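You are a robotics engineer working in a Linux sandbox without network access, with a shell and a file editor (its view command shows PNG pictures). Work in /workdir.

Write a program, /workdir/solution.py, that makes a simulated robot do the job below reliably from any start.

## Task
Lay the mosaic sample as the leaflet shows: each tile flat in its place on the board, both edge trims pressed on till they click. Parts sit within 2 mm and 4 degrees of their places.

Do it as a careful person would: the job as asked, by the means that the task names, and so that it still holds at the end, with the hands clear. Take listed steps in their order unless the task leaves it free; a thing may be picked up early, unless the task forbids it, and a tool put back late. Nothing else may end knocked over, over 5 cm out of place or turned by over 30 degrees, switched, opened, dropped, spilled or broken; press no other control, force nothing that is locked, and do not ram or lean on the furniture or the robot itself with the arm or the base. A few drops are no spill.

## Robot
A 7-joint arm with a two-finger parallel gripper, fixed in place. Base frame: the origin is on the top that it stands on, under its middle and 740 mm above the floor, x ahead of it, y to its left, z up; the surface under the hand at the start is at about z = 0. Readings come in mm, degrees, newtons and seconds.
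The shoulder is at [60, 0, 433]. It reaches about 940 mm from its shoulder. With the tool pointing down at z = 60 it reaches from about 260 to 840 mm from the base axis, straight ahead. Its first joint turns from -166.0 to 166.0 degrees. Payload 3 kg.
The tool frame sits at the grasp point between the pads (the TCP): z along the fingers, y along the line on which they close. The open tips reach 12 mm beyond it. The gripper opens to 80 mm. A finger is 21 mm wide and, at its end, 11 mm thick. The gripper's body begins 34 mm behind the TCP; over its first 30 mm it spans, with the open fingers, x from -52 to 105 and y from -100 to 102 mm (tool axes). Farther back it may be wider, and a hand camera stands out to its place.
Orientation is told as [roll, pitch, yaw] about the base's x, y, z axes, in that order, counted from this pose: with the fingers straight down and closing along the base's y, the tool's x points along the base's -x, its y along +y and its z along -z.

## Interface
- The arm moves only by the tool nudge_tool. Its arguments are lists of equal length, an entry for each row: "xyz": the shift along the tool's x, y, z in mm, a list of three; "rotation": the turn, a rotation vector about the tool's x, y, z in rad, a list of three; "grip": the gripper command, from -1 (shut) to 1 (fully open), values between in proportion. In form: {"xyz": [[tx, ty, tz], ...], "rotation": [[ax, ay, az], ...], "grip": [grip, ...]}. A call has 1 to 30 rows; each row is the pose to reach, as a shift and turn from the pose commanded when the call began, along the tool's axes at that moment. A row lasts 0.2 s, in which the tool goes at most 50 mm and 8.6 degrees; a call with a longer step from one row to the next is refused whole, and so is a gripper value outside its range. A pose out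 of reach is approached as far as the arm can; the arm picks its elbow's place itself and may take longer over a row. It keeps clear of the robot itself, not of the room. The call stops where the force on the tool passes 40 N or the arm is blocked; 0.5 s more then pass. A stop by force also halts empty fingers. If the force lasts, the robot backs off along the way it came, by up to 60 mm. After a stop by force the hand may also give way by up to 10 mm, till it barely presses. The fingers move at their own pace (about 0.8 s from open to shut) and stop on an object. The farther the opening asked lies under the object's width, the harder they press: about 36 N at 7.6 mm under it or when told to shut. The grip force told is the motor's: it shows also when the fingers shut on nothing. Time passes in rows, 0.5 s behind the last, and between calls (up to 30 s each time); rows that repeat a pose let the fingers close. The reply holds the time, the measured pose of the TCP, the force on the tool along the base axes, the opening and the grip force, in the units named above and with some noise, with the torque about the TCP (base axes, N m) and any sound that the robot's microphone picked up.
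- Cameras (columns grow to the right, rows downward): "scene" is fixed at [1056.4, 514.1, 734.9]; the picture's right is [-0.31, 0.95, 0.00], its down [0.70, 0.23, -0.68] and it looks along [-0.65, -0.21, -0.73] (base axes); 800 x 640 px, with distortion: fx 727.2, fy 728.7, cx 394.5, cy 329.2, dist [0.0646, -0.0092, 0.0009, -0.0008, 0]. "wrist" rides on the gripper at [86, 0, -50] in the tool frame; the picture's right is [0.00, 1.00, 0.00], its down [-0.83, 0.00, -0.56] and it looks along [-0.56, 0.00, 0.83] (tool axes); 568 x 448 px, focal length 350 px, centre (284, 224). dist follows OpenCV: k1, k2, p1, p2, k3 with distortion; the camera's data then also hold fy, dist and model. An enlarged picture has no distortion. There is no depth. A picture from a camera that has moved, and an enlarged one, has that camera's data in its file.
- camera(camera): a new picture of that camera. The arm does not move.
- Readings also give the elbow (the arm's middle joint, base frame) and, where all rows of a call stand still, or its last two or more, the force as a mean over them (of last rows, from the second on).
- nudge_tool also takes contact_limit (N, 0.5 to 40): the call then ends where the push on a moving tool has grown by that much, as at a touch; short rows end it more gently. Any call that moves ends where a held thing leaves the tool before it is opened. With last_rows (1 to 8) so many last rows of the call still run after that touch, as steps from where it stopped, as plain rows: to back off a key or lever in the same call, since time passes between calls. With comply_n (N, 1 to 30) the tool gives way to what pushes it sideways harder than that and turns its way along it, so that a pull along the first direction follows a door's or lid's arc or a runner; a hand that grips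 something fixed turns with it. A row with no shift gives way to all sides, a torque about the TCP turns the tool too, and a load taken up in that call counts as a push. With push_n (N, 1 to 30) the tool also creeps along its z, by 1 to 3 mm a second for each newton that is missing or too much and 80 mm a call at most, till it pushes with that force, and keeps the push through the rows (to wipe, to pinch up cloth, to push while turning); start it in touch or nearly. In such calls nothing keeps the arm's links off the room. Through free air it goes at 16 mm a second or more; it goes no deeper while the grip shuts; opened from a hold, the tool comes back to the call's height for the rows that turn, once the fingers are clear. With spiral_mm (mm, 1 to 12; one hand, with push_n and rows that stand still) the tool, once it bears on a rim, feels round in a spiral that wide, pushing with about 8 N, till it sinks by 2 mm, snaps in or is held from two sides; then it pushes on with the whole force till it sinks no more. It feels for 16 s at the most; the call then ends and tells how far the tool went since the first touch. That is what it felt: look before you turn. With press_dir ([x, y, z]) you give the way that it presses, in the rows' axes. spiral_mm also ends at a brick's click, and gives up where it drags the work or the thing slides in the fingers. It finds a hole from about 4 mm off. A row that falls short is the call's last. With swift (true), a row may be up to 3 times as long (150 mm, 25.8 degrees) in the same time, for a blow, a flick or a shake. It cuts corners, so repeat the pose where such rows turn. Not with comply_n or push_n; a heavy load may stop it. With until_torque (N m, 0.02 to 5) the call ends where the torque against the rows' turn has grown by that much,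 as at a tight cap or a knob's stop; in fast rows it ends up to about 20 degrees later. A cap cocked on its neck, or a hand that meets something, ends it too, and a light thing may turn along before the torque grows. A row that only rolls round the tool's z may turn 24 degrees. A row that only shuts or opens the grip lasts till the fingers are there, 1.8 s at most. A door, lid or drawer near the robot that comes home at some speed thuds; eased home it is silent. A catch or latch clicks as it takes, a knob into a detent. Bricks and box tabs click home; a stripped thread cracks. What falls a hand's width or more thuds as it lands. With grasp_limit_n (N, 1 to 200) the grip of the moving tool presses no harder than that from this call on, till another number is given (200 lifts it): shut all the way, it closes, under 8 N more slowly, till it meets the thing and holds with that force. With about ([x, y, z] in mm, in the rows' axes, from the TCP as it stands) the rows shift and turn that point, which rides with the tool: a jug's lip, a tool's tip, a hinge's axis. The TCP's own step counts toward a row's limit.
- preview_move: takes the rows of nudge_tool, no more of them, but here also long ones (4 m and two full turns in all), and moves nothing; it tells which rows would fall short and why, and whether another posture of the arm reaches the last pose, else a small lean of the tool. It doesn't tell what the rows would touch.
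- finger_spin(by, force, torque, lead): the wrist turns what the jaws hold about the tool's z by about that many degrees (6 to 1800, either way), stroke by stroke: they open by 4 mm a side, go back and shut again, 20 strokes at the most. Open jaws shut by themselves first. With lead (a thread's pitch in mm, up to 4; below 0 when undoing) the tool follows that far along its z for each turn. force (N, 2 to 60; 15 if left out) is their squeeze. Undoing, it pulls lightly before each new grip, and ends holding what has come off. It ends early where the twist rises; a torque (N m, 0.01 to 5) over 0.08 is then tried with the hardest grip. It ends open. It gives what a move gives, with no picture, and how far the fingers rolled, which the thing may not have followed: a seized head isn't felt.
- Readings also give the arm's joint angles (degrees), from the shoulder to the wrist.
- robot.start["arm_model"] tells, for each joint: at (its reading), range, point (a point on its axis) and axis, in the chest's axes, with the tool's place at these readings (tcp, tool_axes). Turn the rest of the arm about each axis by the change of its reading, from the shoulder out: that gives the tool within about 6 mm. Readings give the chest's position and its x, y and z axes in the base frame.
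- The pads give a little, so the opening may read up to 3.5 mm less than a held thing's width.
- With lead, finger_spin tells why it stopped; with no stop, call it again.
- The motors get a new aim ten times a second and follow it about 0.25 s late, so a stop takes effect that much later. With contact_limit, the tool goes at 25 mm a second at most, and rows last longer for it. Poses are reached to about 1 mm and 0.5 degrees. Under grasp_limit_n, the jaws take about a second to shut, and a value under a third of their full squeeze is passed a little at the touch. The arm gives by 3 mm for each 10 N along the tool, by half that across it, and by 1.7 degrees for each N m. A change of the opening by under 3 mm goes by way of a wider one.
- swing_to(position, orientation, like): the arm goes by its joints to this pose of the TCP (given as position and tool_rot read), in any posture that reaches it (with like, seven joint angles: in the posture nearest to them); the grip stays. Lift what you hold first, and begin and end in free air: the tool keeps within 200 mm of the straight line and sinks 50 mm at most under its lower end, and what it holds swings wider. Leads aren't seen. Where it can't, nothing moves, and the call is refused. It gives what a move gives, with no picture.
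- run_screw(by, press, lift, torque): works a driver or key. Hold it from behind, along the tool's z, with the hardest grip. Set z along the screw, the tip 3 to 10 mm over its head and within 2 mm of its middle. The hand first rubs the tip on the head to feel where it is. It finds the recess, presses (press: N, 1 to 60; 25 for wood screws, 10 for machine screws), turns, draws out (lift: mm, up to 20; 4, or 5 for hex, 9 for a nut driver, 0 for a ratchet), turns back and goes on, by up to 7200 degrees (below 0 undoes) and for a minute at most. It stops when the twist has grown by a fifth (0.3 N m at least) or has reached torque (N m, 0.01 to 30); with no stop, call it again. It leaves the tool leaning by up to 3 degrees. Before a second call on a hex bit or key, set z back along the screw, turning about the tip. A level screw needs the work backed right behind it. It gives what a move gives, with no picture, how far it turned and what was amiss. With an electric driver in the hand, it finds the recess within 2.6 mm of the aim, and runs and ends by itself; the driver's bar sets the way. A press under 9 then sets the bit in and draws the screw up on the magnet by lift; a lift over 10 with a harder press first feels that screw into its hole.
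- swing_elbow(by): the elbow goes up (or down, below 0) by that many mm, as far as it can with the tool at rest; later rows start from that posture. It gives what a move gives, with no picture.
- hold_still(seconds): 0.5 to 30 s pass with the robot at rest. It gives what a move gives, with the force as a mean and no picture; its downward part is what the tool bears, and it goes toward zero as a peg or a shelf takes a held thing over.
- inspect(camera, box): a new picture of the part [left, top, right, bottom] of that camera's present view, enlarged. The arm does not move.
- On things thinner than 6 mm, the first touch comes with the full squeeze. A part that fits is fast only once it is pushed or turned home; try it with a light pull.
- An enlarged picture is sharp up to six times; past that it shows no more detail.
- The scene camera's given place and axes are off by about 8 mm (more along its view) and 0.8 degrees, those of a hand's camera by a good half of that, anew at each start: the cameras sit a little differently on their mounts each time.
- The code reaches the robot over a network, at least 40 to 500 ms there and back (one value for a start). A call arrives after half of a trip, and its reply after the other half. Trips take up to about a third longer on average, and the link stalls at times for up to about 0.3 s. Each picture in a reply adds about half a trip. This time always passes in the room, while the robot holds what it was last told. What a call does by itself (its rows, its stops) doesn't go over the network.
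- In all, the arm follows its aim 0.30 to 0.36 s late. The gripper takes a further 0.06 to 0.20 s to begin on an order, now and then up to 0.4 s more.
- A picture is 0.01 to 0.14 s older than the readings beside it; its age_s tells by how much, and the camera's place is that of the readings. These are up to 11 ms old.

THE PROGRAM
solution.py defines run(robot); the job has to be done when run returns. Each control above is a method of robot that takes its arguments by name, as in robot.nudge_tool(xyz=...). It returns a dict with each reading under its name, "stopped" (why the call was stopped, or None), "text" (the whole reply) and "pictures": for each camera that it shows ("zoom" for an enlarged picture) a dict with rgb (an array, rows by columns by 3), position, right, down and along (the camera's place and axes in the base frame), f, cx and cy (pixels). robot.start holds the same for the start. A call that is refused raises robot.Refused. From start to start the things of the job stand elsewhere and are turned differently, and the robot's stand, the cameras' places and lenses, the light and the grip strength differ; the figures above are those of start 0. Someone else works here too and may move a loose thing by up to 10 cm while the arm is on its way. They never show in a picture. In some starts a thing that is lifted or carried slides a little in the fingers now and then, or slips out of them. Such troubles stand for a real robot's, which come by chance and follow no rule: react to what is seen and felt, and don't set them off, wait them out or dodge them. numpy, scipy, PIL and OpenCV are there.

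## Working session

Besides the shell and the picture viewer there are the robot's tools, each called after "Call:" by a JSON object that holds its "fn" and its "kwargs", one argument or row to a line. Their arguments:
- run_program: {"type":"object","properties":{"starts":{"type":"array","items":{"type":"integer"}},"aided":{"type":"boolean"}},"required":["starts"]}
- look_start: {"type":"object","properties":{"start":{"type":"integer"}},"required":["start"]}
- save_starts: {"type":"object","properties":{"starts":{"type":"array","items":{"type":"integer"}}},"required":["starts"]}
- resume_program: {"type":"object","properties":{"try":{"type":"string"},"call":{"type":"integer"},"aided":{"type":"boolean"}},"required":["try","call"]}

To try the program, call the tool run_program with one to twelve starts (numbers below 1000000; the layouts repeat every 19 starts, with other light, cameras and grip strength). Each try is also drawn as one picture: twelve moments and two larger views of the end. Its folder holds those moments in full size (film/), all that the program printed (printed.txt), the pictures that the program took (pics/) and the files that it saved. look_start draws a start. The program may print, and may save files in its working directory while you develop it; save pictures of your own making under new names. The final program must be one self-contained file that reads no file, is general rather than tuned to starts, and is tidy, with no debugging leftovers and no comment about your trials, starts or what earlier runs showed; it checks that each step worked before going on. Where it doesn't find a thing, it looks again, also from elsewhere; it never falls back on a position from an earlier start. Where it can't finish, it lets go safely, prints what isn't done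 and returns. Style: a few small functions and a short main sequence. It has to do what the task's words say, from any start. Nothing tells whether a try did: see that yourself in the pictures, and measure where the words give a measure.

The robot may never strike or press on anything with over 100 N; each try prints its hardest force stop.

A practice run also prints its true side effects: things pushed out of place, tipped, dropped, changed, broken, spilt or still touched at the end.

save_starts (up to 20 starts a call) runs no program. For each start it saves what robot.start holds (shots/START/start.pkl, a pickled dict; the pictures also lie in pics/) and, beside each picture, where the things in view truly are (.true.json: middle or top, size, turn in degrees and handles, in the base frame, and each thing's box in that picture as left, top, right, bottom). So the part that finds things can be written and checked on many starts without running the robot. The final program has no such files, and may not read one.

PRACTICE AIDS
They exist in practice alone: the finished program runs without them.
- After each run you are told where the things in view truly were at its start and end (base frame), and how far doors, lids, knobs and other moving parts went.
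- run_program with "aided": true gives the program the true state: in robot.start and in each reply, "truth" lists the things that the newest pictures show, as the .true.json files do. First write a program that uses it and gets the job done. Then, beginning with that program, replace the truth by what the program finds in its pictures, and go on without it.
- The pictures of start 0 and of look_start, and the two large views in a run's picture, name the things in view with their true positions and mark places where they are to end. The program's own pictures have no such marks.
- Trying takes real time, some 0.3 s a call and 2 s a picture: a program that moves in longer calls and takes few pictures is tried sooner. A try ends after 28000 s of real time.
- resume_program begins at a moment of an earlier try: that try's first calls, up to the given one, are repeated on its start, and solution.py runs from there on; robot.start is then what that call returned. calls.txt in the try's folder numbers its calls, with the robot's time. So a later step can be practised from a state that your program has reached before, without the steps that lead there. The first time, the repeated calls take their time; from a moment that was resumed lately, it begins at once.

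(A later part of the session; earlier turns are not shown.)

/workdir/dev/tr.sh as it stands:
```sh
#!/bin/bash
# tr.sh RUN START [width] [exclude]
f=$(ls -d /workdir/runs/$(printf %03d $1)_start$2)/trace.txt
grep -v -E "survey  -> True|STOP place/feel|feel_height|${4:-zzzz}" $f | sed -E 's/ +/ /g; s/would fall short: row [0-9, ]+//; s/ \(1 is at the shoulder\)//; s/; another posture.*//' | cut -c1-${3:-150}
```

Call:
{"fn": "run_program", "kwargs": {
  "starts": [1,2,3,7],
  "aided": true
}}

```text
start 1: the program ran to its end; ended at 1927 s after 1870 calls; force stops 0; side effects: ms trim1 is still touched; pressed on playroom walls with the arm or base; picture: runs/015_start1/film.png
truly, at the start (base frame, mm): sample board middle [403.0, -250.0, 11.0], turned -3.0 degrees; large mosaic tile middle [675.0, -310.0, 5.0], turned 93.0 degrees; long mosaic tile middle [199.0, -307.0, 5.0], turned -165.0 degrees; small mosaic tile middle [307.0, -356.0, 5.0], turned -42.0 degrees; long mosaic tile middle [237.0, -228.0, 5.0], turned -42.0 degrees; long mosaic tile middle [574.0, -259.0, 5.0], turned 38.0 degrees; large mosaic tile middle [149.0, -196.0, 5.0], turned -69.0 degrees; long mosaic tile middle [275.0, -45.0, 5.0], turned -44.0 degrees; small mosaic tile middle [342.0, -5.0, 5.0], turned 147.0 degrees; small mosaic tile middle [764.0, -241.0, 5.0], turned 140.0 degrees; long mosaic tile middle [755.0, -145.0, 5.0], turned -19.0 degrees; edge trim middle [451.0, -78.0, 6.0], turned 5.0 degrees; edge trim middle [624.0, -87.0, 6.0], turned 105.0 degrees; leaflet middle [463.0, 166.0, 133.0], turned 8.0 degrees
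truly, at the end (base frame, mm): sample board middle [403.0, -250.0, 11.0], turned -3.0 degrees; large mosaic tile middle [351.0, -234.0, 21.0], turned 177.0 degrees; long mosaic tile middle [349.0, -274.0, 21.0], turned 177.0 degrees; small mosaic tile middle [390.0, -224.0, 21.0], turned -3.0 degrees; long mosaic tile middle [389.0, -262.0, 21.0], turned -93.0 degrees; long mosaic tile middle [429.0, -226.0, 21.0], turned -2.0 degrees; large mosaic tile middle [427.0, -264.0, 21.0], turned 177.0 degrees; long mosaic tile middle [468.0, -240.0, 21.0], turned 87.0 degrees; small mosaic tile middle [354.0, -22.0, 12.0], turned -31.0 degrees; small mosaic tile middle [495.0, -229.0, 21.0], turned 87.0 degrees; long mosaic tile middle [493.0, -267.0, 21.0], turned -93.0 degrees; edge trim middle [413.0, -299.0, 22.0], turned -3.0 degrees; edge trim middle [428.0, -275.0, 183.0], turned 143.0 degrees
TROUBLE the blue small tile could not be laid
TROUBLE the board cannot be made out clearly
Stopped: the board cannot be made out clearly
not laid: ['blue small tile', 'gold edge trim']
calls 1870 pics 176 real 1293 cpu 201

start 2: the program ran to its end; ended at 1346 s after 1892 calls; force stops 0; side effects: none; picture: runs/015_start2/film.png
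truly, at the start (base frame, mm): sample board middle [563.0, -194.0, 11.0], turned 3.0 degrees; large mosaic tile middle [846.0, -112.0, 5.0], turned 118.0 degrees; long mosaic tile middle [532.0, 31.0, 5.0], turned -21.0 degrees; small mosaic tile middle [704.0, -290.0, 5.0], turned -2.0 degrees; long mosaic tile middle [413.0, -247.0, 5.0], turned 85.0 degrees; long mosaic tile middle [808.0, -258.0, 5.0], turned 90.0 degrees; large mosaic tile middle [351.0, -115.0, 5.0], turned 15.0 degrees; long mosaic tile middle [289.0, -150.0, 5.0], turned 84.0 degrees; small mosaic tile middle [339.0, -264.0, 5.0], turned -44.0 degrees; small mosaic tile middle [640.0, -79.0, 5.0], turned -18.0 degrees; long mosaic tile middle [665.0, -7.0, 5.0], turned -58.0 degrees; edge trim middle [746.0, -150.0, 6.0], turned 76.0 degrees; edge trim middle [421.0, -36.0, 6.0], turned -15.0 degrees; leaflet middle [495.0, 196.0, 133.0], turned 6.0 degrees
truly, at the end (base frame, mm): sample board middle [563.0, -194.0, 11.0], turned 3.0 degrees; large mosaic tile middle [846.0, -112.0, 5.0], turned 118.0 degrees; long mosaic tile middle [512.0, -223.0, 21.0], turned -177.0 degrees; small mosaic tile middle [548.0, -170.0, 21.0], turned 94.0 degrees; long mosaic tile middle [550.0, -208.0, 21.0], turned 93.0 degrees; long mosaic tile middle [808.0, -258.0, 5.0], turned 90.0 degrees; large mosaic tile middle [589.0, -206.0, 21.0], turned 3.0 degrees; long mosaic tile middle [626.0, -178.0, 21.0], turned 94.0 degrees; small mosaic tile middle [628.0, -217.0, 21.0], turned 3.0 degrees; small mosaic tile middle [652.0, -163.0, 21.0], turned -87.0 degrees; long mosaic tile middle [654.0, -202.0, 21.0], turned -87.0 degrees; edge trim middle [578.0, -242.0, 22.0], turned 3.0 degrees; edge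 trim middle [572.0, -146.0, 22.0], turned 3.0 degrees; leaflet middle [495.0, 196.0, 133.0], turned 6.0 degrees
TROUBLE the blue large tile could not be laid
TROUBLE the grey long tile could not be laid
not laid: ['blue large tile', 'grey long tile']
calls 1892 pics 94 real 1119 cpu 245

start 3: the program ran to its end; ended at 745 s after 549 calls; force stops 1, the hardest at 40 N; side effects: ms trim1 is still touched; picture: runs/015_start3/film.png
truly, at the start (base frame, mm): sample board middle [476.0, 285.0, 11.0], turned 45.0 degrees; large mosaic tile middle [474.0, 528.0, 5.0], turned -2.0 degrees; long mosaic tile middle [389.0, 102.0, 5.0], turned -72.0 degrees; small mosaic tile middle [691.0, 468.0, 5.0], turned 25.0 degrees; long mosaic tile middle [246.0, 86.0, 5.0], turned -175.0 degrees; long mosaic tile middle [555.0, 463.0, 5.0], turned 109.0 degrees; large mosaic tile middle [331.0, 184.0, 5.0], turned 45.0 degrees; long mosaic tile middle [305.0, 14.0, 5.0], turned -172.0 degrees; small mosaic tile middle [196.0, 336.0, 5.0], turned 58.0 degrees; small mosaic tile middle [675.0, 519.0, 5.0], turned 108.0 degrees; long mosaic tile middle [596.0, 246.0, 5.0], turned 180.0 degrees; edge trim middle [381.0, 345.0, 6.0], turned 31.0 degrees; edge trim middle [346.0, 447.0, 6.0], turned 41.0 degrees
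truly, at the end (base frame, mm): sample board middle [476.0, 285.0, 11.0], turned 45.0 degrees; large mosaic tile middle [429.0, 257.0, 21.0], turned 45.0 degrees; long mosaic tile middle [456.0, 229.0, 21.0], turned 46.0 degrees; small mosaic tile middle [448.0, 294.0, 21.0], turned 135.0 degrees; long mosaic tile middle [475.0, 266.0, 21.0], turned 135.0 degrees; long mosaic tile middle [475.0, 321.0, 21.0], turned 45.0 degrees; large mosaic tile middle [502.0, 294.0, 21.0], turned -135.0 degrees; long mosaic tile middle [512.0, 340.0, 21.0], turned -45.0 degrees; small mosaic tile middle [540.0, 312.0, 21.0], turned -45.0 degrees; small mosaic tile middle [521.0, 367.0, 21.0], turned 134.0 degrees; long mosaic tile middle [548.0, 340.0, 21.0], turned 135.0 degrees; edge trim middle [518.0, 260.0, 22.0], turned 45.0 degrees; edge trim middle [506.0, 303.0, 187.0], turned 34.0 degrees; leaflet middle [231.0, 581.0, 133.0], turned 47.0 degrees
TROUBLE the board cannot be made out clearly
Stopped: the board cannot be made out clearly
not laid: ['gold edge trim']
calls 549 pics 89 real 509 cpu 41

start 7: the program ran to its end; ended at 807 s after 622 calls; force stops 0; side effects: ms trim1 is still touched; picture: runs/015_start7/film.png
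truly, at the start (base frame, mm): sample board middle [461.0, 286.0, 11.0], turned 40.0 degrees; large mosaic tile middle [576.0, 413.0, 5.0], turned 96.0 degrees; long mosaic tile middle [185.0, 176.0, 5.0], turned -160.0 degrees; small mosaic tile middle [424.0, 496.0, 5.0], turned -58.0 degrees; long mosaic tile middle [273.0, 74.0, 5.0], turned 77.0 degrees; long mosaic tile middle [471.0, 535.0, 5.0], turned -10.0 degrees; large mosaic tile middle [324.0, 148.0, 5.0], turned 118.0 degrees; long mosaic tile middle [334.0, 407.0, 5.0], turned -141.0 degrees; small mosaic tile middle [252.0, 314.0, 5.0], turned 56.0 degrees; small mosaic tile middle [679.0, 436.0, 5.0], turned -148.0 degrees; long mosaic tile middle [638.0, 529.0, 5.0], turned -126.0 degrees; edge trim middle [385.0, 360.0, 6.0], turned 46.0 degrees; edge trim middle [593.0, 264.0, 6.0], turned 51.0 degrees; leaflet middle [300.0, 619.0, 133.0], turned 46.0 degrees
truly, at the end (base frame, mm): sample board middle [461.0, 286.0, 11.0], turned 40.0 degrees; large mosaic tile middle [412.0, 262.0, 21.0], turned 129.0 degrees; long mosaic tile middle [437.0, 232.0, 21.0], turned -140.0 degrees; small mosaic tile middle [433.0, 297.0, 21.0], turned -50.0 degrees; long mosaic tile middle [458.0, 267.0, 21.0], turned 130.0 degrees; long mosaic tile middle [464.0, 322.0, 21.0], turned -140.0 degrees; large mosaic tile middle [489.0, 292.0, 21.0], turned 40.0 degrees; long mosaic tile middle [502.0, 337.0, 21.0], turned 129.0 degrees; small mosaic tile middle [527.0, 307.0, 21.0], turned -50.0 degrees; small mosaic tile middle [513.0, 363.0, 21.0], turned -51.0 degrees; long mosaic tile middle [538.0, 334.0, 21.0], turned 130.0 degrees; edge trim middle [501.0, 257.0, 22.0], turned 40.0 degrees; edge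 trim middle [472.0, 271.0, 138.0], turned -55.0 degrees; leaflet middle [300.0, 619.0, 133.0], turned 46.0 degrees
TROUBLE the board cannot be made out clearly
Stopped: the board cannot be made out clearly
not laid: ['gold edge trim']
calls 622 pics 98 real 550 cpu 51
```

```bash
cd /workdir/dev; ./tr.sh 15 1 190 | head -150
```

```text
 2 2 find_fixtures -> 
 27 36 measure_board 1 -> True ([ 0.22 -0.35 0.18 2.34 -0.93 0.65 -0.16 0.06 0.1 ] 0.99 8 4) 
 30 42 measure_leaflet -> True 
 30 42 noted 12 missing ()
 33 52 ===== 0 white long tile [ 198.1 -306.8 10. 15. 0. 0. ]
 36 58 sight white long tile -> True (1.00 True [ 0.21 -0.15 0.25] [ 198.9 -306.4 10. 15.2 0. 0. ]) 
 45 71 measure_hold -> True (-0.38 0.56) 
 46 73 pick white long tile G[ 198.9 -306.4 15.5 15.2 0. ] o37 -> True 
 49 76 board_in_place -> True ([0.3 0.45 0.09] [0.04 0.07 0.06] 1.00) 
 65 100 press_home white long tile -> True ((0.10) ) 
 68 103 ===== 1 blue large tile [ 675.1 -309.8 10. 6. 0. 0. ]
 71 107 sight blue large tile -> True (0.99 True [-0.52 -1.17 0.71] [ 675.2 -309.7 10. 3.3 0. 0. ]) 
 81 122 measure_hold -> True (-0.07 0.56) 
 82 124 pick blue large tile G[ 675.2 -309.7 15.5 3.3 0. ] o63 -> True 
 85 128 board_in_place -> True ([0.17 0.18 0.03] [0.04 0.06 0.05] 1.00) 
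 101 153 press_home blue large tile -> True ((-0.10) ) 
 104 156 ===== 2 teal long tile [ 238.6 -228.8 10. 141. 0. 0. ]
 107 160 sight teal long tile -> True (0.99 True [ 0.02 -0.87 0.21] [ 237.7 -228.7 10. 138.2 0. 0. ]) 
 118 179 pick teal long tile G[ 237.7 -228.7 15.5 138.2 0. ] o37 -> False 
 124 184 sight teal long tile -> True (1.00 True [-0.02 -1.05 0.22] [ 206.1 -271.5 10. 119.4 0. 0. ]) 
 133 198 measure_hold -> True (1.21 0.57) 
 134 200 pick teal long tile G[ 206.1 -271.5 15.5 119.4 0. ] o37 -> True 
 137 202 board_in_place -> True ([0.05 0.16 0.02] [0.05 0.06 0.05] 0.98) 
 151 224 press_home teal long tile -> True ((0.10) ) 
 154 226 ===== 3 black small tile [ 310.6 -357.8 10. 45. 0. 0. ]
 157 230 sight black small tile -> True (1.00 True [-0.88 -0.25 0.28] [ 307.1 -356.6 10. 48.7 0. 0. ]) 
 166 244 measure_hold -> True (0.73 0.44) 
 167 246 pick black small tile G[ 307.1 -356.6 15.5 48.7 0. ] o37 -> True 
 170 248 board_in_place -> True ([0.48 0.25 0.05] [0.06 0.06 0.06] 1.00) 
 198 287 press_home black small tile -> True ((0.00) ) 
 201 290 ===== 4 white large tile [ 147.1 -195.8 10. 21. 0. 0. ]
 204 294 sight white large tile -> True (1.00 True [ 0.18 -0.14 0.2 ] [ 149.2 -196.7 10. 21.2 0. 0. ]) 
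 216 312 measure_hold -> True (0.92 0.58) 
 217 314 pick white large tile G[ 149.2 -196.7 15.5 111.2 0. ] o63 -> True 
 220 318 board_in_place -> True ([0. 0.32 0.03] [4. 0.05 0.09] 1.00) 
 237 345 press_home white large tile -> True ((0.00) ) 
 240 348 ===== 5 grey long tile [ 574.6 -260.3 10. 39. 0. 0. ]
 243 351 sight grey long tile -> True (1.00 True [-0.01 -0.23 0.33] [ 574.3 -259.3 10. 37.7 0. 0. ]) 
 256 370 measure_hold -> True (-0.01 0.53) 
 257 372 pick grey long tile G[ 574.3 -259.3 15.5 37.7 0. ] o37 -> True 
 260 374 board_in_place -> True ([0.01 0.38 0.02] [4. 0.05 0.07] 0.91) 
 277 399 press_home grey long tile -> True ((0.20) ) 
 280 402 ===== 6 blue small tile [342.1 -5.3 10. 57. 0. 0. ]
 283 407 sight blue small tile -> True (1.00 True [-0.6 -0.98 0.6 ] [342.1 -4.7 10. 57.4 0. 0. ]) 
 287 420 STOP drag the force on the tool changed by as much (342.80 -11.70 21.90) (0.60 0.40 -0.10) 0.20
 290 429 drag blue small tile -> True ([343.51 -10.88 22. 72.8 0. ] [ 32.73 -37.8 0. 0. 0. ]) [5.1]
 296 438 sight blue small tile -> True (0.97 True [-0.45 -0.74 0.68] [366.6 -26.4 10. 56.3 0. 0. ]) 
 305 458 pick blue small tile G[366.6 -26.4 15.5 56.3 0. ] o37 -> False 
 312 469 sight blue small tile -> True (0.93 True [-0.52 -0.43 0.39] [369.3 -26. 10. 66.9 0. 0. ]) 
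 324 493 pick blue small tile G[369.3 -26. 15.5 66.9 0. ] o37 -> False 
 331 502 sight blue small tile -> True (0.94 True [-0.41 -0.45 0.4 ] [370.7 -25.9 10. 73.9 0. 0. ]) 
 340 523 pick blue small tile G[370.7 -25.9 15.5 73.9 0. ] o37 -> False 
 343 528 change_on_board blue small tile -> [ 277.6 -239.3 28. 6. 0. 0. ] 0.47 
 347 531 preview row 17, 18 (row 17: joint 2, 7 at its end; short by 2.0 mm and 7.0 degrees; another pos
 348 531 preview row 20, 21 (row 20: joint 2, 7 at its end; short by 2.0 mm and 6.0 degrees; another pos
 349 531 preview row 19, 20, 21, 22 (row 19: joint 1, 7 at its end; short by 2.0 mm and 4.0 degrees; ano
 350 531 preview row 23, 24, 25, 26, 27 (row 23: joint 1, 7 at its end; short by 1.0 mm and 5.0 degrees;
 351 531 preview row 20, 21, 22, 23 (row 20: joint 1, 7 at its end; short by 8.0 mm and 2.0 degrees; ano
 351 531 go [ 282.13 -248.24 120. 116.9 0. ] -> False 
 352 531 preview row 17, 18, 19, 20, 21 (row 17: joint 2, 7 at its end; short by 2.0 mm and 9.0 degrees;
 353 531 preview row 20, 21, 22, 23, 24, 25 (row 20: joint 2, 7 at its end; short by 3.0 mm and 7.0 degr
 354 531 preview row 19, 20, 21, 22, 23, 24, 25 (row 19: joint 1, 7 at its end; short by 1.0 mm and 7.0 
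 355 531 preview row 12, 13, 14, 15, 16 (row 12: joint 1, 7 at its end; short by 2.0 mm and 4.0 degrees;
 356 531 preview row 19, 20, 21, 22, 23, 24, 25, 26 (row 19: joint 1, 7 at its end; short by 1.0 mm and 
 356 531 go [ 285.47 -245.49 120. 141.9 0. ] -> False 
 363 546 fit_freely blue small tile [ 277.6 -239.3 28. 6. 0. 0. ] -> None (0.15 3) [5.2]
 369 559 STOP find_dropped/sight/go the arm was blocked (350.50 -100.60 168.90) (1.20 0.20 0.20) 36.40
 369 565 go [327.03 -36.7 170. 13.87 0. ] -> False 
 373 572 sight blue small tile -> True (0.95 True [-0.41 -0.45 0.46] [367.7 -25.9 10. 54. 0. 0. ]) 
 383 590 fit_freely blue small tile [367.7 -25.9 10. 54. 0. 0. ] -> [366.1 -25.8 14.2 68.7 -12. -34.5] (0.26 3) [4.5]
 383 590 find_dropped blue small tile -> None [11.9]
 390 610 pick blue small tile G[368.1 -20.5 14.5 68.7 0. ] o37 -> False 
 393 615 change_on_board blue small tile -> [ 277.6 -239.3 28. 6. 0. 0. ] 0.47 
 397 618 preview row 17, 18 (row 17: joint 2, 7 at its end; short by 2.0 mm and 6.0 degrees; another pos
 398 618 preview row 20, 21 (row 20: joint 2, 7 at its end; short by 2.0 mm and 6.0 degrees; another pos
 399 618 preview row 19, 20, 21, 22 (row 19: joint 1, 7 at its end; short by 2.0 mm and 4.0 degrees; ano
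 400 618 preview row 23, 24, 25, 26, 27 (row 23: joint 1, 7 at its end; short by 2.0 mm and 3.0 degrees;
 401 618 preview row 20, 21, 22, 23 (row 20: joint 1, 7 at its end; short by 7.0 mm and 2.0 degrees; ano
 401 618 go [ 282.13 -248.24 120. 116.9 0. ] -> False 
 402 618 preview row 17, 18, 19, 20, 21 (row 17: joint 2, 7 at its end; short by 2.0 mm and 9.0 degrees;
 403 618 preview row 20, 21, 22, 23, 24, 25 (row 20: joint 2, 7 at its end; short by 2.0 mm and 7.0 degr
 404 618 preview row 19, 20, 21, 22, 23, 24, 25 (row 19: joint 1, 7 at its end; short by 1.0 mm and 6.0 
 405 618 preview row 12, 13, 14, 15, 16 (row 12: joint 1, 7 at its end; short by 2.0 mm and 3.0 degrees;
 406 618 preview row 19, 20, 21, 22, 23, 24, 25, 26 (row 19: joint 1, 7 at its end; short by 1.0 mm and 
 406 618 go [ 285.47 -245.49 120. 141.9 0. ] -> False 
 413 633 fit_freely blue small tile [ 277.6 -239.3 28. 6. 0. 0. ] -> None (0.16 3) [4.0]
 419 644 STOP find_dropped/sight/go the arm was blocked (328.60 -48.70 169.60) (-0.50 0.00 1.10) 36.50
 419 651 go [321.56 -32.55 170. 8.67 0. ] -> False 
 423 658 sight blue small tile -> True (0.96 True [-0.43 -0.45 0.46] [364.7 -23.4 10. 61. 0. 0. ]) 
 433 675 fit_freely blue small tile [364.7 -23.4 10. 61. 0. 0. ] -> [360.8 -23.4 14.1 64.6 -12.1 -34.6] (0.28 3) 
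 433 675 find_dropped blue small tile -> None [9.8]
 440 694 pick blue small tile G[358.4 -28.5 14.7 64.6 0. ] o37 -> False 
 443 699 change_on_board blue small tile -> [ 277.6 -237.8 28. 6. 0. 0. ] 0.45 
 447 702 preview row 17, 18 (row 17: joint 2, 7 at its end; short by 2.0 mm and 6.0 degrees; another pos
 448 702 preview row 20, 21 (row 20: joint 2, 7 at its end; short by 2.0 mm and 6.0 degrees; another pos
 449 702 preview row 19, 20, 21, 22 (row 19: joint 1, 7 at its end; short by 2.0 mm and 4.0 degrees; ano
 450 702 preview row 23, 24, 25, 26, 27 (row 23: joint 1, 7 at its end; short by 2.0 mm and 3.0 degrees;
 451 702 preview row 20, 21, 22, 23 (row 20: joint 1, 7 at its end; short by 7.0 mm and 2.0 degrees; ano
 451 702 go [ 282.13 -246.74 120. 116.9 0. ] -> False 
 452 702 preview row 17, 18, 19, 20, 21 (row 17: joint 2, 7 at its end; short by 2.0 mm and 9.0 degrees;
 453 702 preview row 20, 21, 22, 23, 24, 25 (row 20: joint 2, 7 at its end; short by 2.0 mm and 6.0 degr
 454 702 preview row 19, 20, 21, 22, 23, 24, 25 (row 19: joint 1, 7 at its end; short by 1.0 mm and 6.0 
 455 702 preview row 12, 13, 14, 15, 16 (row 12: joint 1, 7 at its end; short by 2.0 mm and 3.0 degrees;
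 456 702 preview row 19, 20, 21, 22, 23, 24, 25, 26 (row 19: joint 1, 7 at its end; short by 1.0 mm and 
 456 702 go [ 285.47 -243.99 120. 141.9 0. ] -> False 
 463 717 fit_freely blue small tile [ 277.6 -237.8 28. 6. 0. 0. ] -> None (0.14 3) [4.4]
 469 729 STOP find_dropped/sight/go the arm was blocked (upper arm on someth (332.20 -69.30 169.00) (0.00 -0.50 0.40) 37.20
 469 735 go [315.99 -27.01 170. 4.63 0. ] -> False 
 473 742 sight blue small tile -> True (0.95 True [-0.46 -0.46 0.47] [361.1 -21. 10. 59.2 0. 0. ]) 
 483 760 fit_freely blue small tile [361.1 -21. 10. 59.2 0. 0. ] -> [357. -21.1 14.7 61.5 -11.6 -33.6] (0.27 3) [4.3]
 483 760 find_dropped blue small tile -> None [10.7]
 485 760 STOP go the arm was blocked (upper arm on someth (358.60 -19.50 57.50) (1.20 0.10 0.20) 37.20
 485 768 go [356.97 -21.14 38.85 61.48 0. ] -> False 
 489 772 STOP pick the arm was blocked (upper arm on someth (355.80 -24.80 38.20) (-0.30 -0.70 0.10) 37.20
 492 780 pick blue small tile G[354.3 -26.1 14.6 61.5 0. ] o37 -> False 
 495 785 change_on_board blue small tile -> [ 277.6 -239.3 28. 6. 0. 0. ] 0.47 
 499 788 preview row 17, 18 (row 17: joint 2, 7 at its end; short by 2.0 mm and 7.0 degrees; another pos
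 500 788 preview row 20, 21 (row 20: joint 2, 7 at its end; short by 2.0 mm and 6.0 degrees; another pos
 501 788 preview row 19, 20, 21, 22 (row 19: joint 1, 7 at its end; short by 2.0 mm and 4.0 degrees; ano
 502 788 preview row 23, 24, 25, 26, 27 (row 23: joint 1, 7 at its end; short by 3.0 mm and 3.0 degrees;
 503 788 preview row 20, 21, 22, 23 (row 20: joint 1, 7 at its end; short by 7.0 mm and 2.0 degrees; ano
 503 788 go [ 282.13 -248.24 120. 116.9 0. ] -> False 
 504 788 preview row 17, 18, 19, 20, 21 (row 17: joint 2, 7 at its end; short by 2.0 mm and 9.0 degrees;
 505 788 preview row 20, 21, 22, 23, 24, 25 (row 20: joint 2, 7 at its end; short by 2.0 mm and 7.0 degr
 506 788 preview row 19, 20, 21, 22, 23, 24, 25 (row 19: joint 1, 7 at its end; short by 1.0 mm and 6.0 
 507 788 preview row 12, 13, 14, 15, 16 (row 12: joint 1, 7 at its end; short by 2.0 mm and 3.0 degrees;
 508 788 preview row 19, 20, 21, 22, 23, 24, 25, 26 (row 19: joint 1, 7 at its end; short by 1.0 mm and 
 508 788 go [ 285.47 -245.49 120. 141.9 0. ] -> False 
 515 803 fit_freely blue small tile [ 277.6 -239.3 28. 6. 0. 0. ] -> None (0.13 3) [5.8]
 521 816 STOP find_dropped/sight/go the arm was blocked (348.20 -113.30 171.60) (0.30 0.50 -1.40) 37.70
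 521 824 go [311.98 -22.3 170. 1.48 0. ] -> False 
 525 831 sight blue small tile -> True (0.93 True [-0.35 -0.42 0.46] [361.7 -21.3 10. 58.2 0. 0. ]) 
 535 849 fit_freely blue small tile [361.7 -21.3 10. 58.2 0. 0. ] -> [353.7 -24. 25.3 69.4 -10.9 15.1] (0.27 3) [5.4]
 535 849 find_dropped blue small tile -> None [13.1]
 539 859 STOP pick the arm was blocked (upper arm on someth (354.90 -21.50 40.70) (0.30 0.20 0.30) 37.70
 542 867 pick blue small tile G[353.7 -24. 27.9 69.4 0. ] o37 -> False 
 545 872 change_on_board blue small tile -> [ 277.6 -237.8 28. 6. 0. 0. ] 0.47 
 549 876 preview row 17, 18 (row 17: joint 2, 7 at its end; short by 2.0 mm and 6.0 degrees; another pos
 550 876 preview row 20, 21 (row 20: joint 2, 7 at its end; short by 2.0 mm and 6.0 degrees; another pos
 551 876 preview row 19, 20, 21, 22 (row 19: joint 1, 7 at its end; short by 2.0 mm and 4.0 degrees; ano
 552 876 preview row 23, 24, 25, 26, 27 (row 23: joint 1, 7 at its end; short by 2.0 mm and 3.0 degrees;
 553 876 preview row 20, 21, 22, 23 (row 20: joint 1, 7 at its end; short by 7.0 mm and 2.0 degrees; ano
 553 876 go [ 282.13 -246.74 120. 116.9 0. ] -> False 
 554 876 preview row 17, 18, 19, 20, 21 (row 17: joint 2, 7 at its end; short by 2.0 mm and 9.0 degrees;
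 555 876 preview row 20, 21, 22, 23, 24, 25 (row 20: joint 2, 7 at its end; short by 2.0 mm and 6.0 degr
 556 876 preview row 19, 20, 21, 22, 23, 24, 25 (row 19: joint 1, 7 at its end; short by 1.0 mm and 6.0 
 557 876 preview row 12, 13, 14, 15, 16 (row 12: joint 1, 7 at its end; short by 2.0 mm and 3.0 degrees;
 558 876 preview row 19, 20, 21, 22, 23, 24, 25, 26 (row 19: joint 1, 7 at its end; short by 1.0 mm and 
 558 876 go [ 285.47 -243.99 120. 141.9 0. ] -> False 
 565 891 fit_freely blue small tile [ 277.6 -237.8 28. 6. 0. 0. ] -> None (0.14 3) [5.5]
```

```bash
cd /workdir/dev; ./tr.sh 15 3 170 | tail -32;  ./tr.sh 15 7 170 | tail -24
```

```text
 343 471 sight blue long tile -> True (1.00 True [-0.41 -0.97 0.68] [595.8 246.3 10. -0.1 0. 0. ]) 
 351 483 measure_hold -> True (0.08 0.48) 
 352 485 pick blue long tile G[595.8 246.3 15.5 179.9 0. ] o37 -> True 
 355 487 board_in_place -> True ([0.07 0.55 0.04] [0.23 0.52 0.37] 1.00) 
 379 518 press_home blue long tile -> True ((-0.10) ) 
 382 521 ===== 9 teal small tile [676. 519.8 10. 21. 0. 0. ]
 385 525 sight teal small tile -> True (1.00 True [ 0.04 -0.97 0.27] [674.5 519.1 10. 18. 0. 0. ]) 
 388 530 STOP drag the force on the tool changed by as much (677.10 523.90 24.90) (0.30 0.30 0.80) 0.10
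 391 539 drag teal small tile -> True ([677.79 523.88 24.87 55.19 -20. ] [-25.98 -70.36 0. 0. 0. ]) 
 394 542 sight teal small tile -> True (1.00 True [-0. -1.38 0.26] [654.6 453.8 10. 16.7 0. 0. ]) 
 406 558 measure_hold -> True (0.75 0.44) 
 407 560 pick teal small tile G[654.6 453.8 15.5 16.7 0. ] o37 -> True 
 410 562 board_in_place -> True ([0.88 0.49 0.82] [0.35 0.16 0.14] 0.85) 
 429 588 press_home teal small tile -> True ((0.00) ) 
 432 591 ===== 10 gold edge trim [ 381.8 345.6 11. -149.1 0. 0. ]
 435 593 sight gold edge trim -> True (0.99 True [ 4.99 0.16 -0.59] [380.4 345.4 11. 30.8 0. 0. ]) 
 442 605 measure_hold -> True (1.02 0.43) 
 443 606 pick gold edge trim G[368.4 338.2 18. 30.8 0. ] o28 -> True 
 446 609 board_in_place -> True ([0. 0.38 0.11] [4. 0.18 0.17] 1.00) 
 470 646 press_home gold edge trim -> True ((0.20 0.30 0.30) snap) 
 473 649 ===== 11 gold edge trim [ 345.2 447.5 11. -138.6 0. 0. ]
 476 652 sight gold edge trim -> True (1.06 True [ 4.66 0.19 -0.76] [ 345.5 447.9 11. -138.4 0. 0. ]) 
 479 656 STOP drag the force on the tool changed by as much (351.00 452.70 23.00) (-0.70 -1.00 0.60) 0.00
 481 660 STOP drag the force on the tool passed its limit a (371.70 445.10 23.00) (0.60 -1.20 0.00) 0.00
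 482 663 drag gold edge trim -> True ([350.86 452.7 23. 87.28 0. ] [28.33 -9.87 0. 0. 0. ]) 
 485 667 sight gold edge trim -> True (0.95 True [ 4.69 0.19 -0.79] [ 355.7 445. 11. -138.4 0. 0. ]) 
 494 684 measure_hold -> True (0.89 0.46) 
 495 685 pick gold edge trim G[366.2 454.3 18. 221.6 0. ] o28 -> True 
 522 712 measure_board 0.10 -> False 
 524 717 find_fixtures -> 
 548 743 measure_board 0.10 -> False 
 548 743 TROUBLE the board cannot be made out clearly
 416 548 board_in_place -> True ([0.12 0.38 0.04] [0.09 0.26 0.18] 1.00) 
 437 574 press_home blue long tile -> True ((-0.20) ) 
 440 577 ===== 9 teal small tile [679.4 435.8 10. 39. 0. 0. ]
 443 581 sight teal small tile -> True (0.99 True [-0.1 -1.1 0.24] [678.2 436.8 10. 32.2 0. 0. ]) 
 454 595 measure_hold -> True (0.51 0.33) 
 455 597 pick teal small tile G[678.2 436.8 15.5 -57.8 0. ] o37 -> True 
 482 629 measure_board 0.10 -> True ([ 0.43 -1.03 0.24 -0.61 -0.26 0.15 -0.01 0.15 -0.12] 0.96 8 3) 
 485 633 board_in_place -> False ([0.87 1.22 0.99] [0.35 0.18 0.14] 0.72) 
 489 640 board_in_place -> True ([0.92 0.86 0.86] [0.48 0.18 0.15] 0.62) 
 508 665 press_home teal small tile -> True ((-0.00) ) 
 511 668 ===== 10 gold edge trim [386.6 361.3 11. 45.8 0. 0. ]
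 514 670 sight gold edge trim -> True (1.06 True [ 5.01 0.13 -0.46] [ 385.3 360.9 11. -133.3 0. 0. ]) 
 521 681 measure_hold -> True (0.24 0.48) 
 522 683 pick gold edge trim G[375.7 350.7 18. 46.7 0. ] o28 -> True 
 525 685 board_in_place -> True ([0. 0.65 0.06] [4. 0.31 0.29] 1.00) 
 552 724 press_home gold edge trim -> True ((0.30 0.20 0.10) snap) 
 555 727 ===== 11 gold edge trim [ 590.9 264.5 11. -129. 0. 0. ]
 558 729 sight gold edge trim -> True (1.08 True [ 4.73 0.16 -0.74] [ 592.5 263.5 11. -128.5 0. 0. ]) 
 567 742 measure_hold -> True (0.52 0.46) 
 568 744 pick gold edge trim G[583.8 252.5 18. 51.5 0. ] o28 -> True 
 595 775 measure_board 0.10 -> False 
 597 778 find_fixtures -> 
 621 805 measure_board 0.10 -> False 
 621 805 TROUBLE the board cannot be made out clearly
```

```bash
cd /workdir/dev; ./tr.sh 15 2 190 preview| head -70; cat show.py; cat lib.py | head -70
```

```text
 2 2 find_fixtures -> 
 26 36 measure_board 1 -> True ([-0.9 -1.7 0.16 -1.5 2.95 -4.05 -0.05 0.07 0.02] 0.97 8 4) 
 29 43 measure_leaflet -> True 
 29 43 noted 10 missing (blue long tile gold edge trim)
 32 55 noted 7 missing (gold edge trim)
 33 55 noted 10 missing (gold edge trim)
 38 55 go [282.29 -44.18 300. -93.71 0. ] -> False 
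 41 67 noted 6 missing ()
 42 67 noted 10 missing ()
 45 76 ===== 0 white long tile [531.2 29.5 10. 159. 0. 0. ]
 48 80 sight white long tile -> True (1.00 True [ 0.25 -0.13 0.21] [531.3 30.9 10. 159.4 0. 0. ]) 
 56 93 measure_hold -> True (-0.06 0.52) 
 57 96 pick white long tile G[531.3 30.9 15.5 69.4 0. ] o63 -> True 
 61 103 board_in_place -> True ([0.04 0.17 0.01] [0.03 0.05 0.04] 1.00) 
 75 127 press_home white long tile -> True ((0.00) ) 
 78 130 ===== 1 blue large tile [658.7 -12.5 10. 36. 0. 0. ]
 91 154 sight blue large tile -> False 
 95 164 noted 4 missing ()
 96 164 noted 10 missing ()
 99 172 sight blue large tile -> True (1.00 True [-0.41 -1.11 0.63] [ 844.6 -112.1 10. 28.1 0. 0. ]) 
 99 172 drag blue large tile -> False [4.2]
 100 172 elbow (-161.80 -69.50 138.60 67.60 46.10 58.90 -21.30)
 103 181 sight blue large tile -> True (1.00 True [-0.4 -1.11 0.63] [ 844.7 -112.2 10. 28.1 0. 0. ]) 
 103 181 drag blue large tile -> False [5.0]
 104 181 elbow (-163.30 -67.40 142.00 69.20 42.40 57.00 -20.50)
 107 190 sight blue large tile -> True (1.00 True [-0.4 -1.11 0.63] [ 844.9 -111.8 10. 28.3 0. 0. ]) 
 107 190 drag blue large tile -> False [4.5]
 108 190 elbow (-163.20 -67.40 142.00 69.20 42.50 57.00 -20.50)
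 111 199 sight blue large tile -> True (1.00 True [-0.41 -1.11 0.63] [ 844.8 -111.8 10. 28.2 0. 0. ]) 
 111 199 drag blue large tile -> False [4.2]
 112 199 elbow (-162.20 -68.20 140.10 69.10 44.50 57.70 -21.20)
 115 207 sight blue large tile -> True (1.00 True [-0.41 -1.12 0.63] [ 844.7 -111.8 10. 28.3 0. 0. ]) 
 115 207 drag blue large tile -> False [5.0]
 116 207 elbow (-163.70 -67.00 142.80 69.40 41.40 56.60 -20.20)
 119 216 sight blue large tile -> True (1.00 True [-0.4 -1.1 0.63] [ 844.9 -111.8 10. 28.2 0. 0. ]) 
 119 216 drag blue large tile -> False [4.9]
 120 216 elbow (-162.90 -67.60 141.50 69.20 43.00 57.20 -20.70)
 123 225 sight blue large tile -> True (1.00 True [-0.41 -1.12 0.63] [ 844.8 -111.9 10. 28.2 0. 0. ]) 
 123 225 drag blue large tile -> False [4.3]
 124 225 elbow (-161.90 -68.40 139.60 69.00 45.00 57.90 -21.40)
 127 233 sight blue large tile -> True (1.00 True [-0.41 -1.12 0.63] [ 845. -111.8 10. 27.9 0. 0. ]) 
 127 233 drag blue large tile -> False [5.0]
 128 233 elbow (-163.30 -67.30 142.20 69.30 42.20 56.90 -20.40)
 131 242 sight blue large tile -> True (1.00 True [-0.41 -1.12 0.63] [ 844.7 -111.9 10. 28.3 0. 0. ]) 
 131 242 drag blue large tile -> False [4.3]
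 132 242 elbow (-163.30 -67.30 142.10 69.30 42.20 56.90 -20.50)
 135 251 sight blue large tile -> True (1.00 True [-0.41 -1.12 0.64] [ 844.9 -111.8 10. 28.3 0. 0. ]) 
 135 251 drag blue large tile -> False [5.0]
 136 251 elbow (-162.10 -68.30 139.80 69.00 44.80 57.90 -21.30)
 139 260 sight blue large tile -> True (1.00 True [-0.41 -1.1 0.63] [ 844.6 -112. 10. 28.2 0. 0. ]) 
 139 260 drag blue large tile -> False [4.1]
 140 260 elbow (-163.40 -67.40 142.20 69.00 42.20 57.00 -20.30)
 140 266 TROUBLE the blue large tile could not be laid
 140 266 ===== 2 teal long tile [ 412.7 -249.5 10. 87. 0. 0. ]
 143 271 sight teal long tile -> True (1.00 True [-0.02 -0.96 0.18] [ 412.5 -247.1 10. 85.5 0. 0. ]) 
 154 288 measure_hold -> True (-0.14 0.45) 
 155 291 pick teal long tile G[ 412.5 -247.1 15.5 -4.5 0. ] o63 -> True 
 158 294 board_in_place -> True ([0.1 0.16 0.01] [0.04 0.05 0.04] 0.89) 
 172 318 press_home teal long tile -> True ((0.00) ) 
 175 321 ===== 3 black small tile [ 702.2 -293. 10. 81. 0. 0. ]
 178 324 sight black small tile -> True (0.99 True [-1.12 -0.24 0.27] [ 703.6 -289.6 10. 87.6 0. 0. ]) 
 188 341 measure_hold -> True (-0.03 0.43) 
 189 343 pick black small tile G[ 703.6 -289.6 15.5 -2.4 0. ] o37 -> True 
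 192 348 board_in_place -> True ([0.06 0.19 0.03] [0.04 0.05 0.05] 0.99) 
 214 380 press_home black small tile -> True ((0.00) ) 
 217 384 ===== 4 white large tile [ 348.2 -117.5 10. 15. 0. 0. ]
 220 389 sight white large tile -> True (1.00 True [ 0.23 -0.13 0.21] [ 350.5 -115.4 10. 14.8 0. 0. ]) 
 233 408 measure_hold -> True (0.21 0.54) 
 234 410 pick white large tile G[ 350.5 -115.4 15.5 14.8 0. ] o63 -> True 
 237 413 board_in_place -> True ([0. 0.51 0.29] [4. 0.06 0.09] 1.00) 
from lib import *
import sys
L,C=load(sys.argv[1],sys.argv[2]); sel=[int(a) for a in sys.argv[3:] if a.isdigit()]
if not sel: print([(l['n'],l['tag'].split('/')[-1][:9]) for l in L]); sys.exit()
I=[draw(l,'raw' not in sys.argv) for l in L if l['n'] in sel]
cv2.imwrite('../v/a.png',grid(I,3 if len(I)>4 else min(len(I),2),(568,448) if len(I)>1 else None))
import glob,pickle,json,os
_src=''.join(open(f).read() for f in sorted(glob.glob('/workdir/dev/src/*.py')))
exec(compile(_src,'/workdir/dev/all.py','exec')); open('/workdir/dev/all.py','w').write(_src)
np.set_printoptions(precision=2,suppress=True,linewidth=170)
def start_view(s,cam):
    p=dict(pickle.load(open(f'/workdir/shots/{s}/start.pkl','rb'))['pictures'][cam])
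    if 'dist' in p:
        K=np.array([[p['f'],0,p['cx']],[0,p['fy'],p['cy']],[0,0,1]]); K2=K.copy(); K2[1,1]=p['f']
        p['rgb']=cv2.undistort(p['rgb'],K,np.array(p['dist']),None,K2)
    return View(p,camera_frame(p))
def truth(s):
    T=json.load(open(f'/workdir/shots/{s}/pics/000_scene.true.json'))['things']
    return T+[t for t in json.load(open(f'/workdir/shots/{s}/pics/000_wrist.true.json'))['things'] if t['name']=='leaflet' and not any(q['name']=='leaflet' for q in T)]
def true_board(T):
    t=[t for t in T if t['name']=='sample board'][0]; return frame(*t['centre'][:2],0,t['yaw'])@frame(12)
def true_leaflet(T):
    t=[t for t in T if t['name']=='leaflet']
    return frame(*t[0]['centre'][:2],0,t[0]['yaw'])@frame(0,-96) if t else None
def bgr(v): return v.rgb[:,:,::-1].astype('u1').copy()
def grid(I,n,size=None):
    I=[cv2.resize(i,size,interpolation=cv2.INTER_AREA) for i in I] if size else list(I)
    while len(I)%n: I.append(I[0]*0)
    return np.vstack([np.hstack(I[i:i+n]) for i in range(0,len(I),n)])
def load(run,start="*"):
    d=glob.glob(f'/workdir/runs/{int(run):03d}_start{start}')[0]
    L,C=pickle.load(open(d+'/log.pkl','rb'))
    for l in L:
        v=View({'rgb':cv2.imdecode(l['png'],-1),'f':l['f'],'cx':l['c'][0]+.5,'cy':l['c'][1]+.5},l['camera']); v.clear=cv2.imdecode(l['clear'],-1).astype('f4'); l['view']=v
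    return L,C
def wire(im,v,pose,size,col,camera=None):
    lo,hi=bounds(size)
    for z in (hi[2],):
        cv2.polylines(im,[(v.project(apply(pose,rectangle(lo,hi,z)),camera)*16).clip(-1e6,1e6).astype(np.int32)],True,col,1,cv2.LINE_AA,4)
def draw(l,mask=True):
    v=l['view']; im=bgr(v)
    if mask: im[v.clear==0]=im[v.clear==0]*.6+(40,0,40)
    for size,pose,tint,score in l['sightings']:
        wire(im,v,pose,size,(0,0,255)); u=v.project(pose[:3,3]); cv2.putText(im,'%.2f'%score,(int(u[0])+8,int(u[1])-8),0,.45,(0,0,255),1)
    cv2.putText(im,f"{l['n']} {l['tag']}",(5,18),0,.55,(255,255,0),2); return im
```

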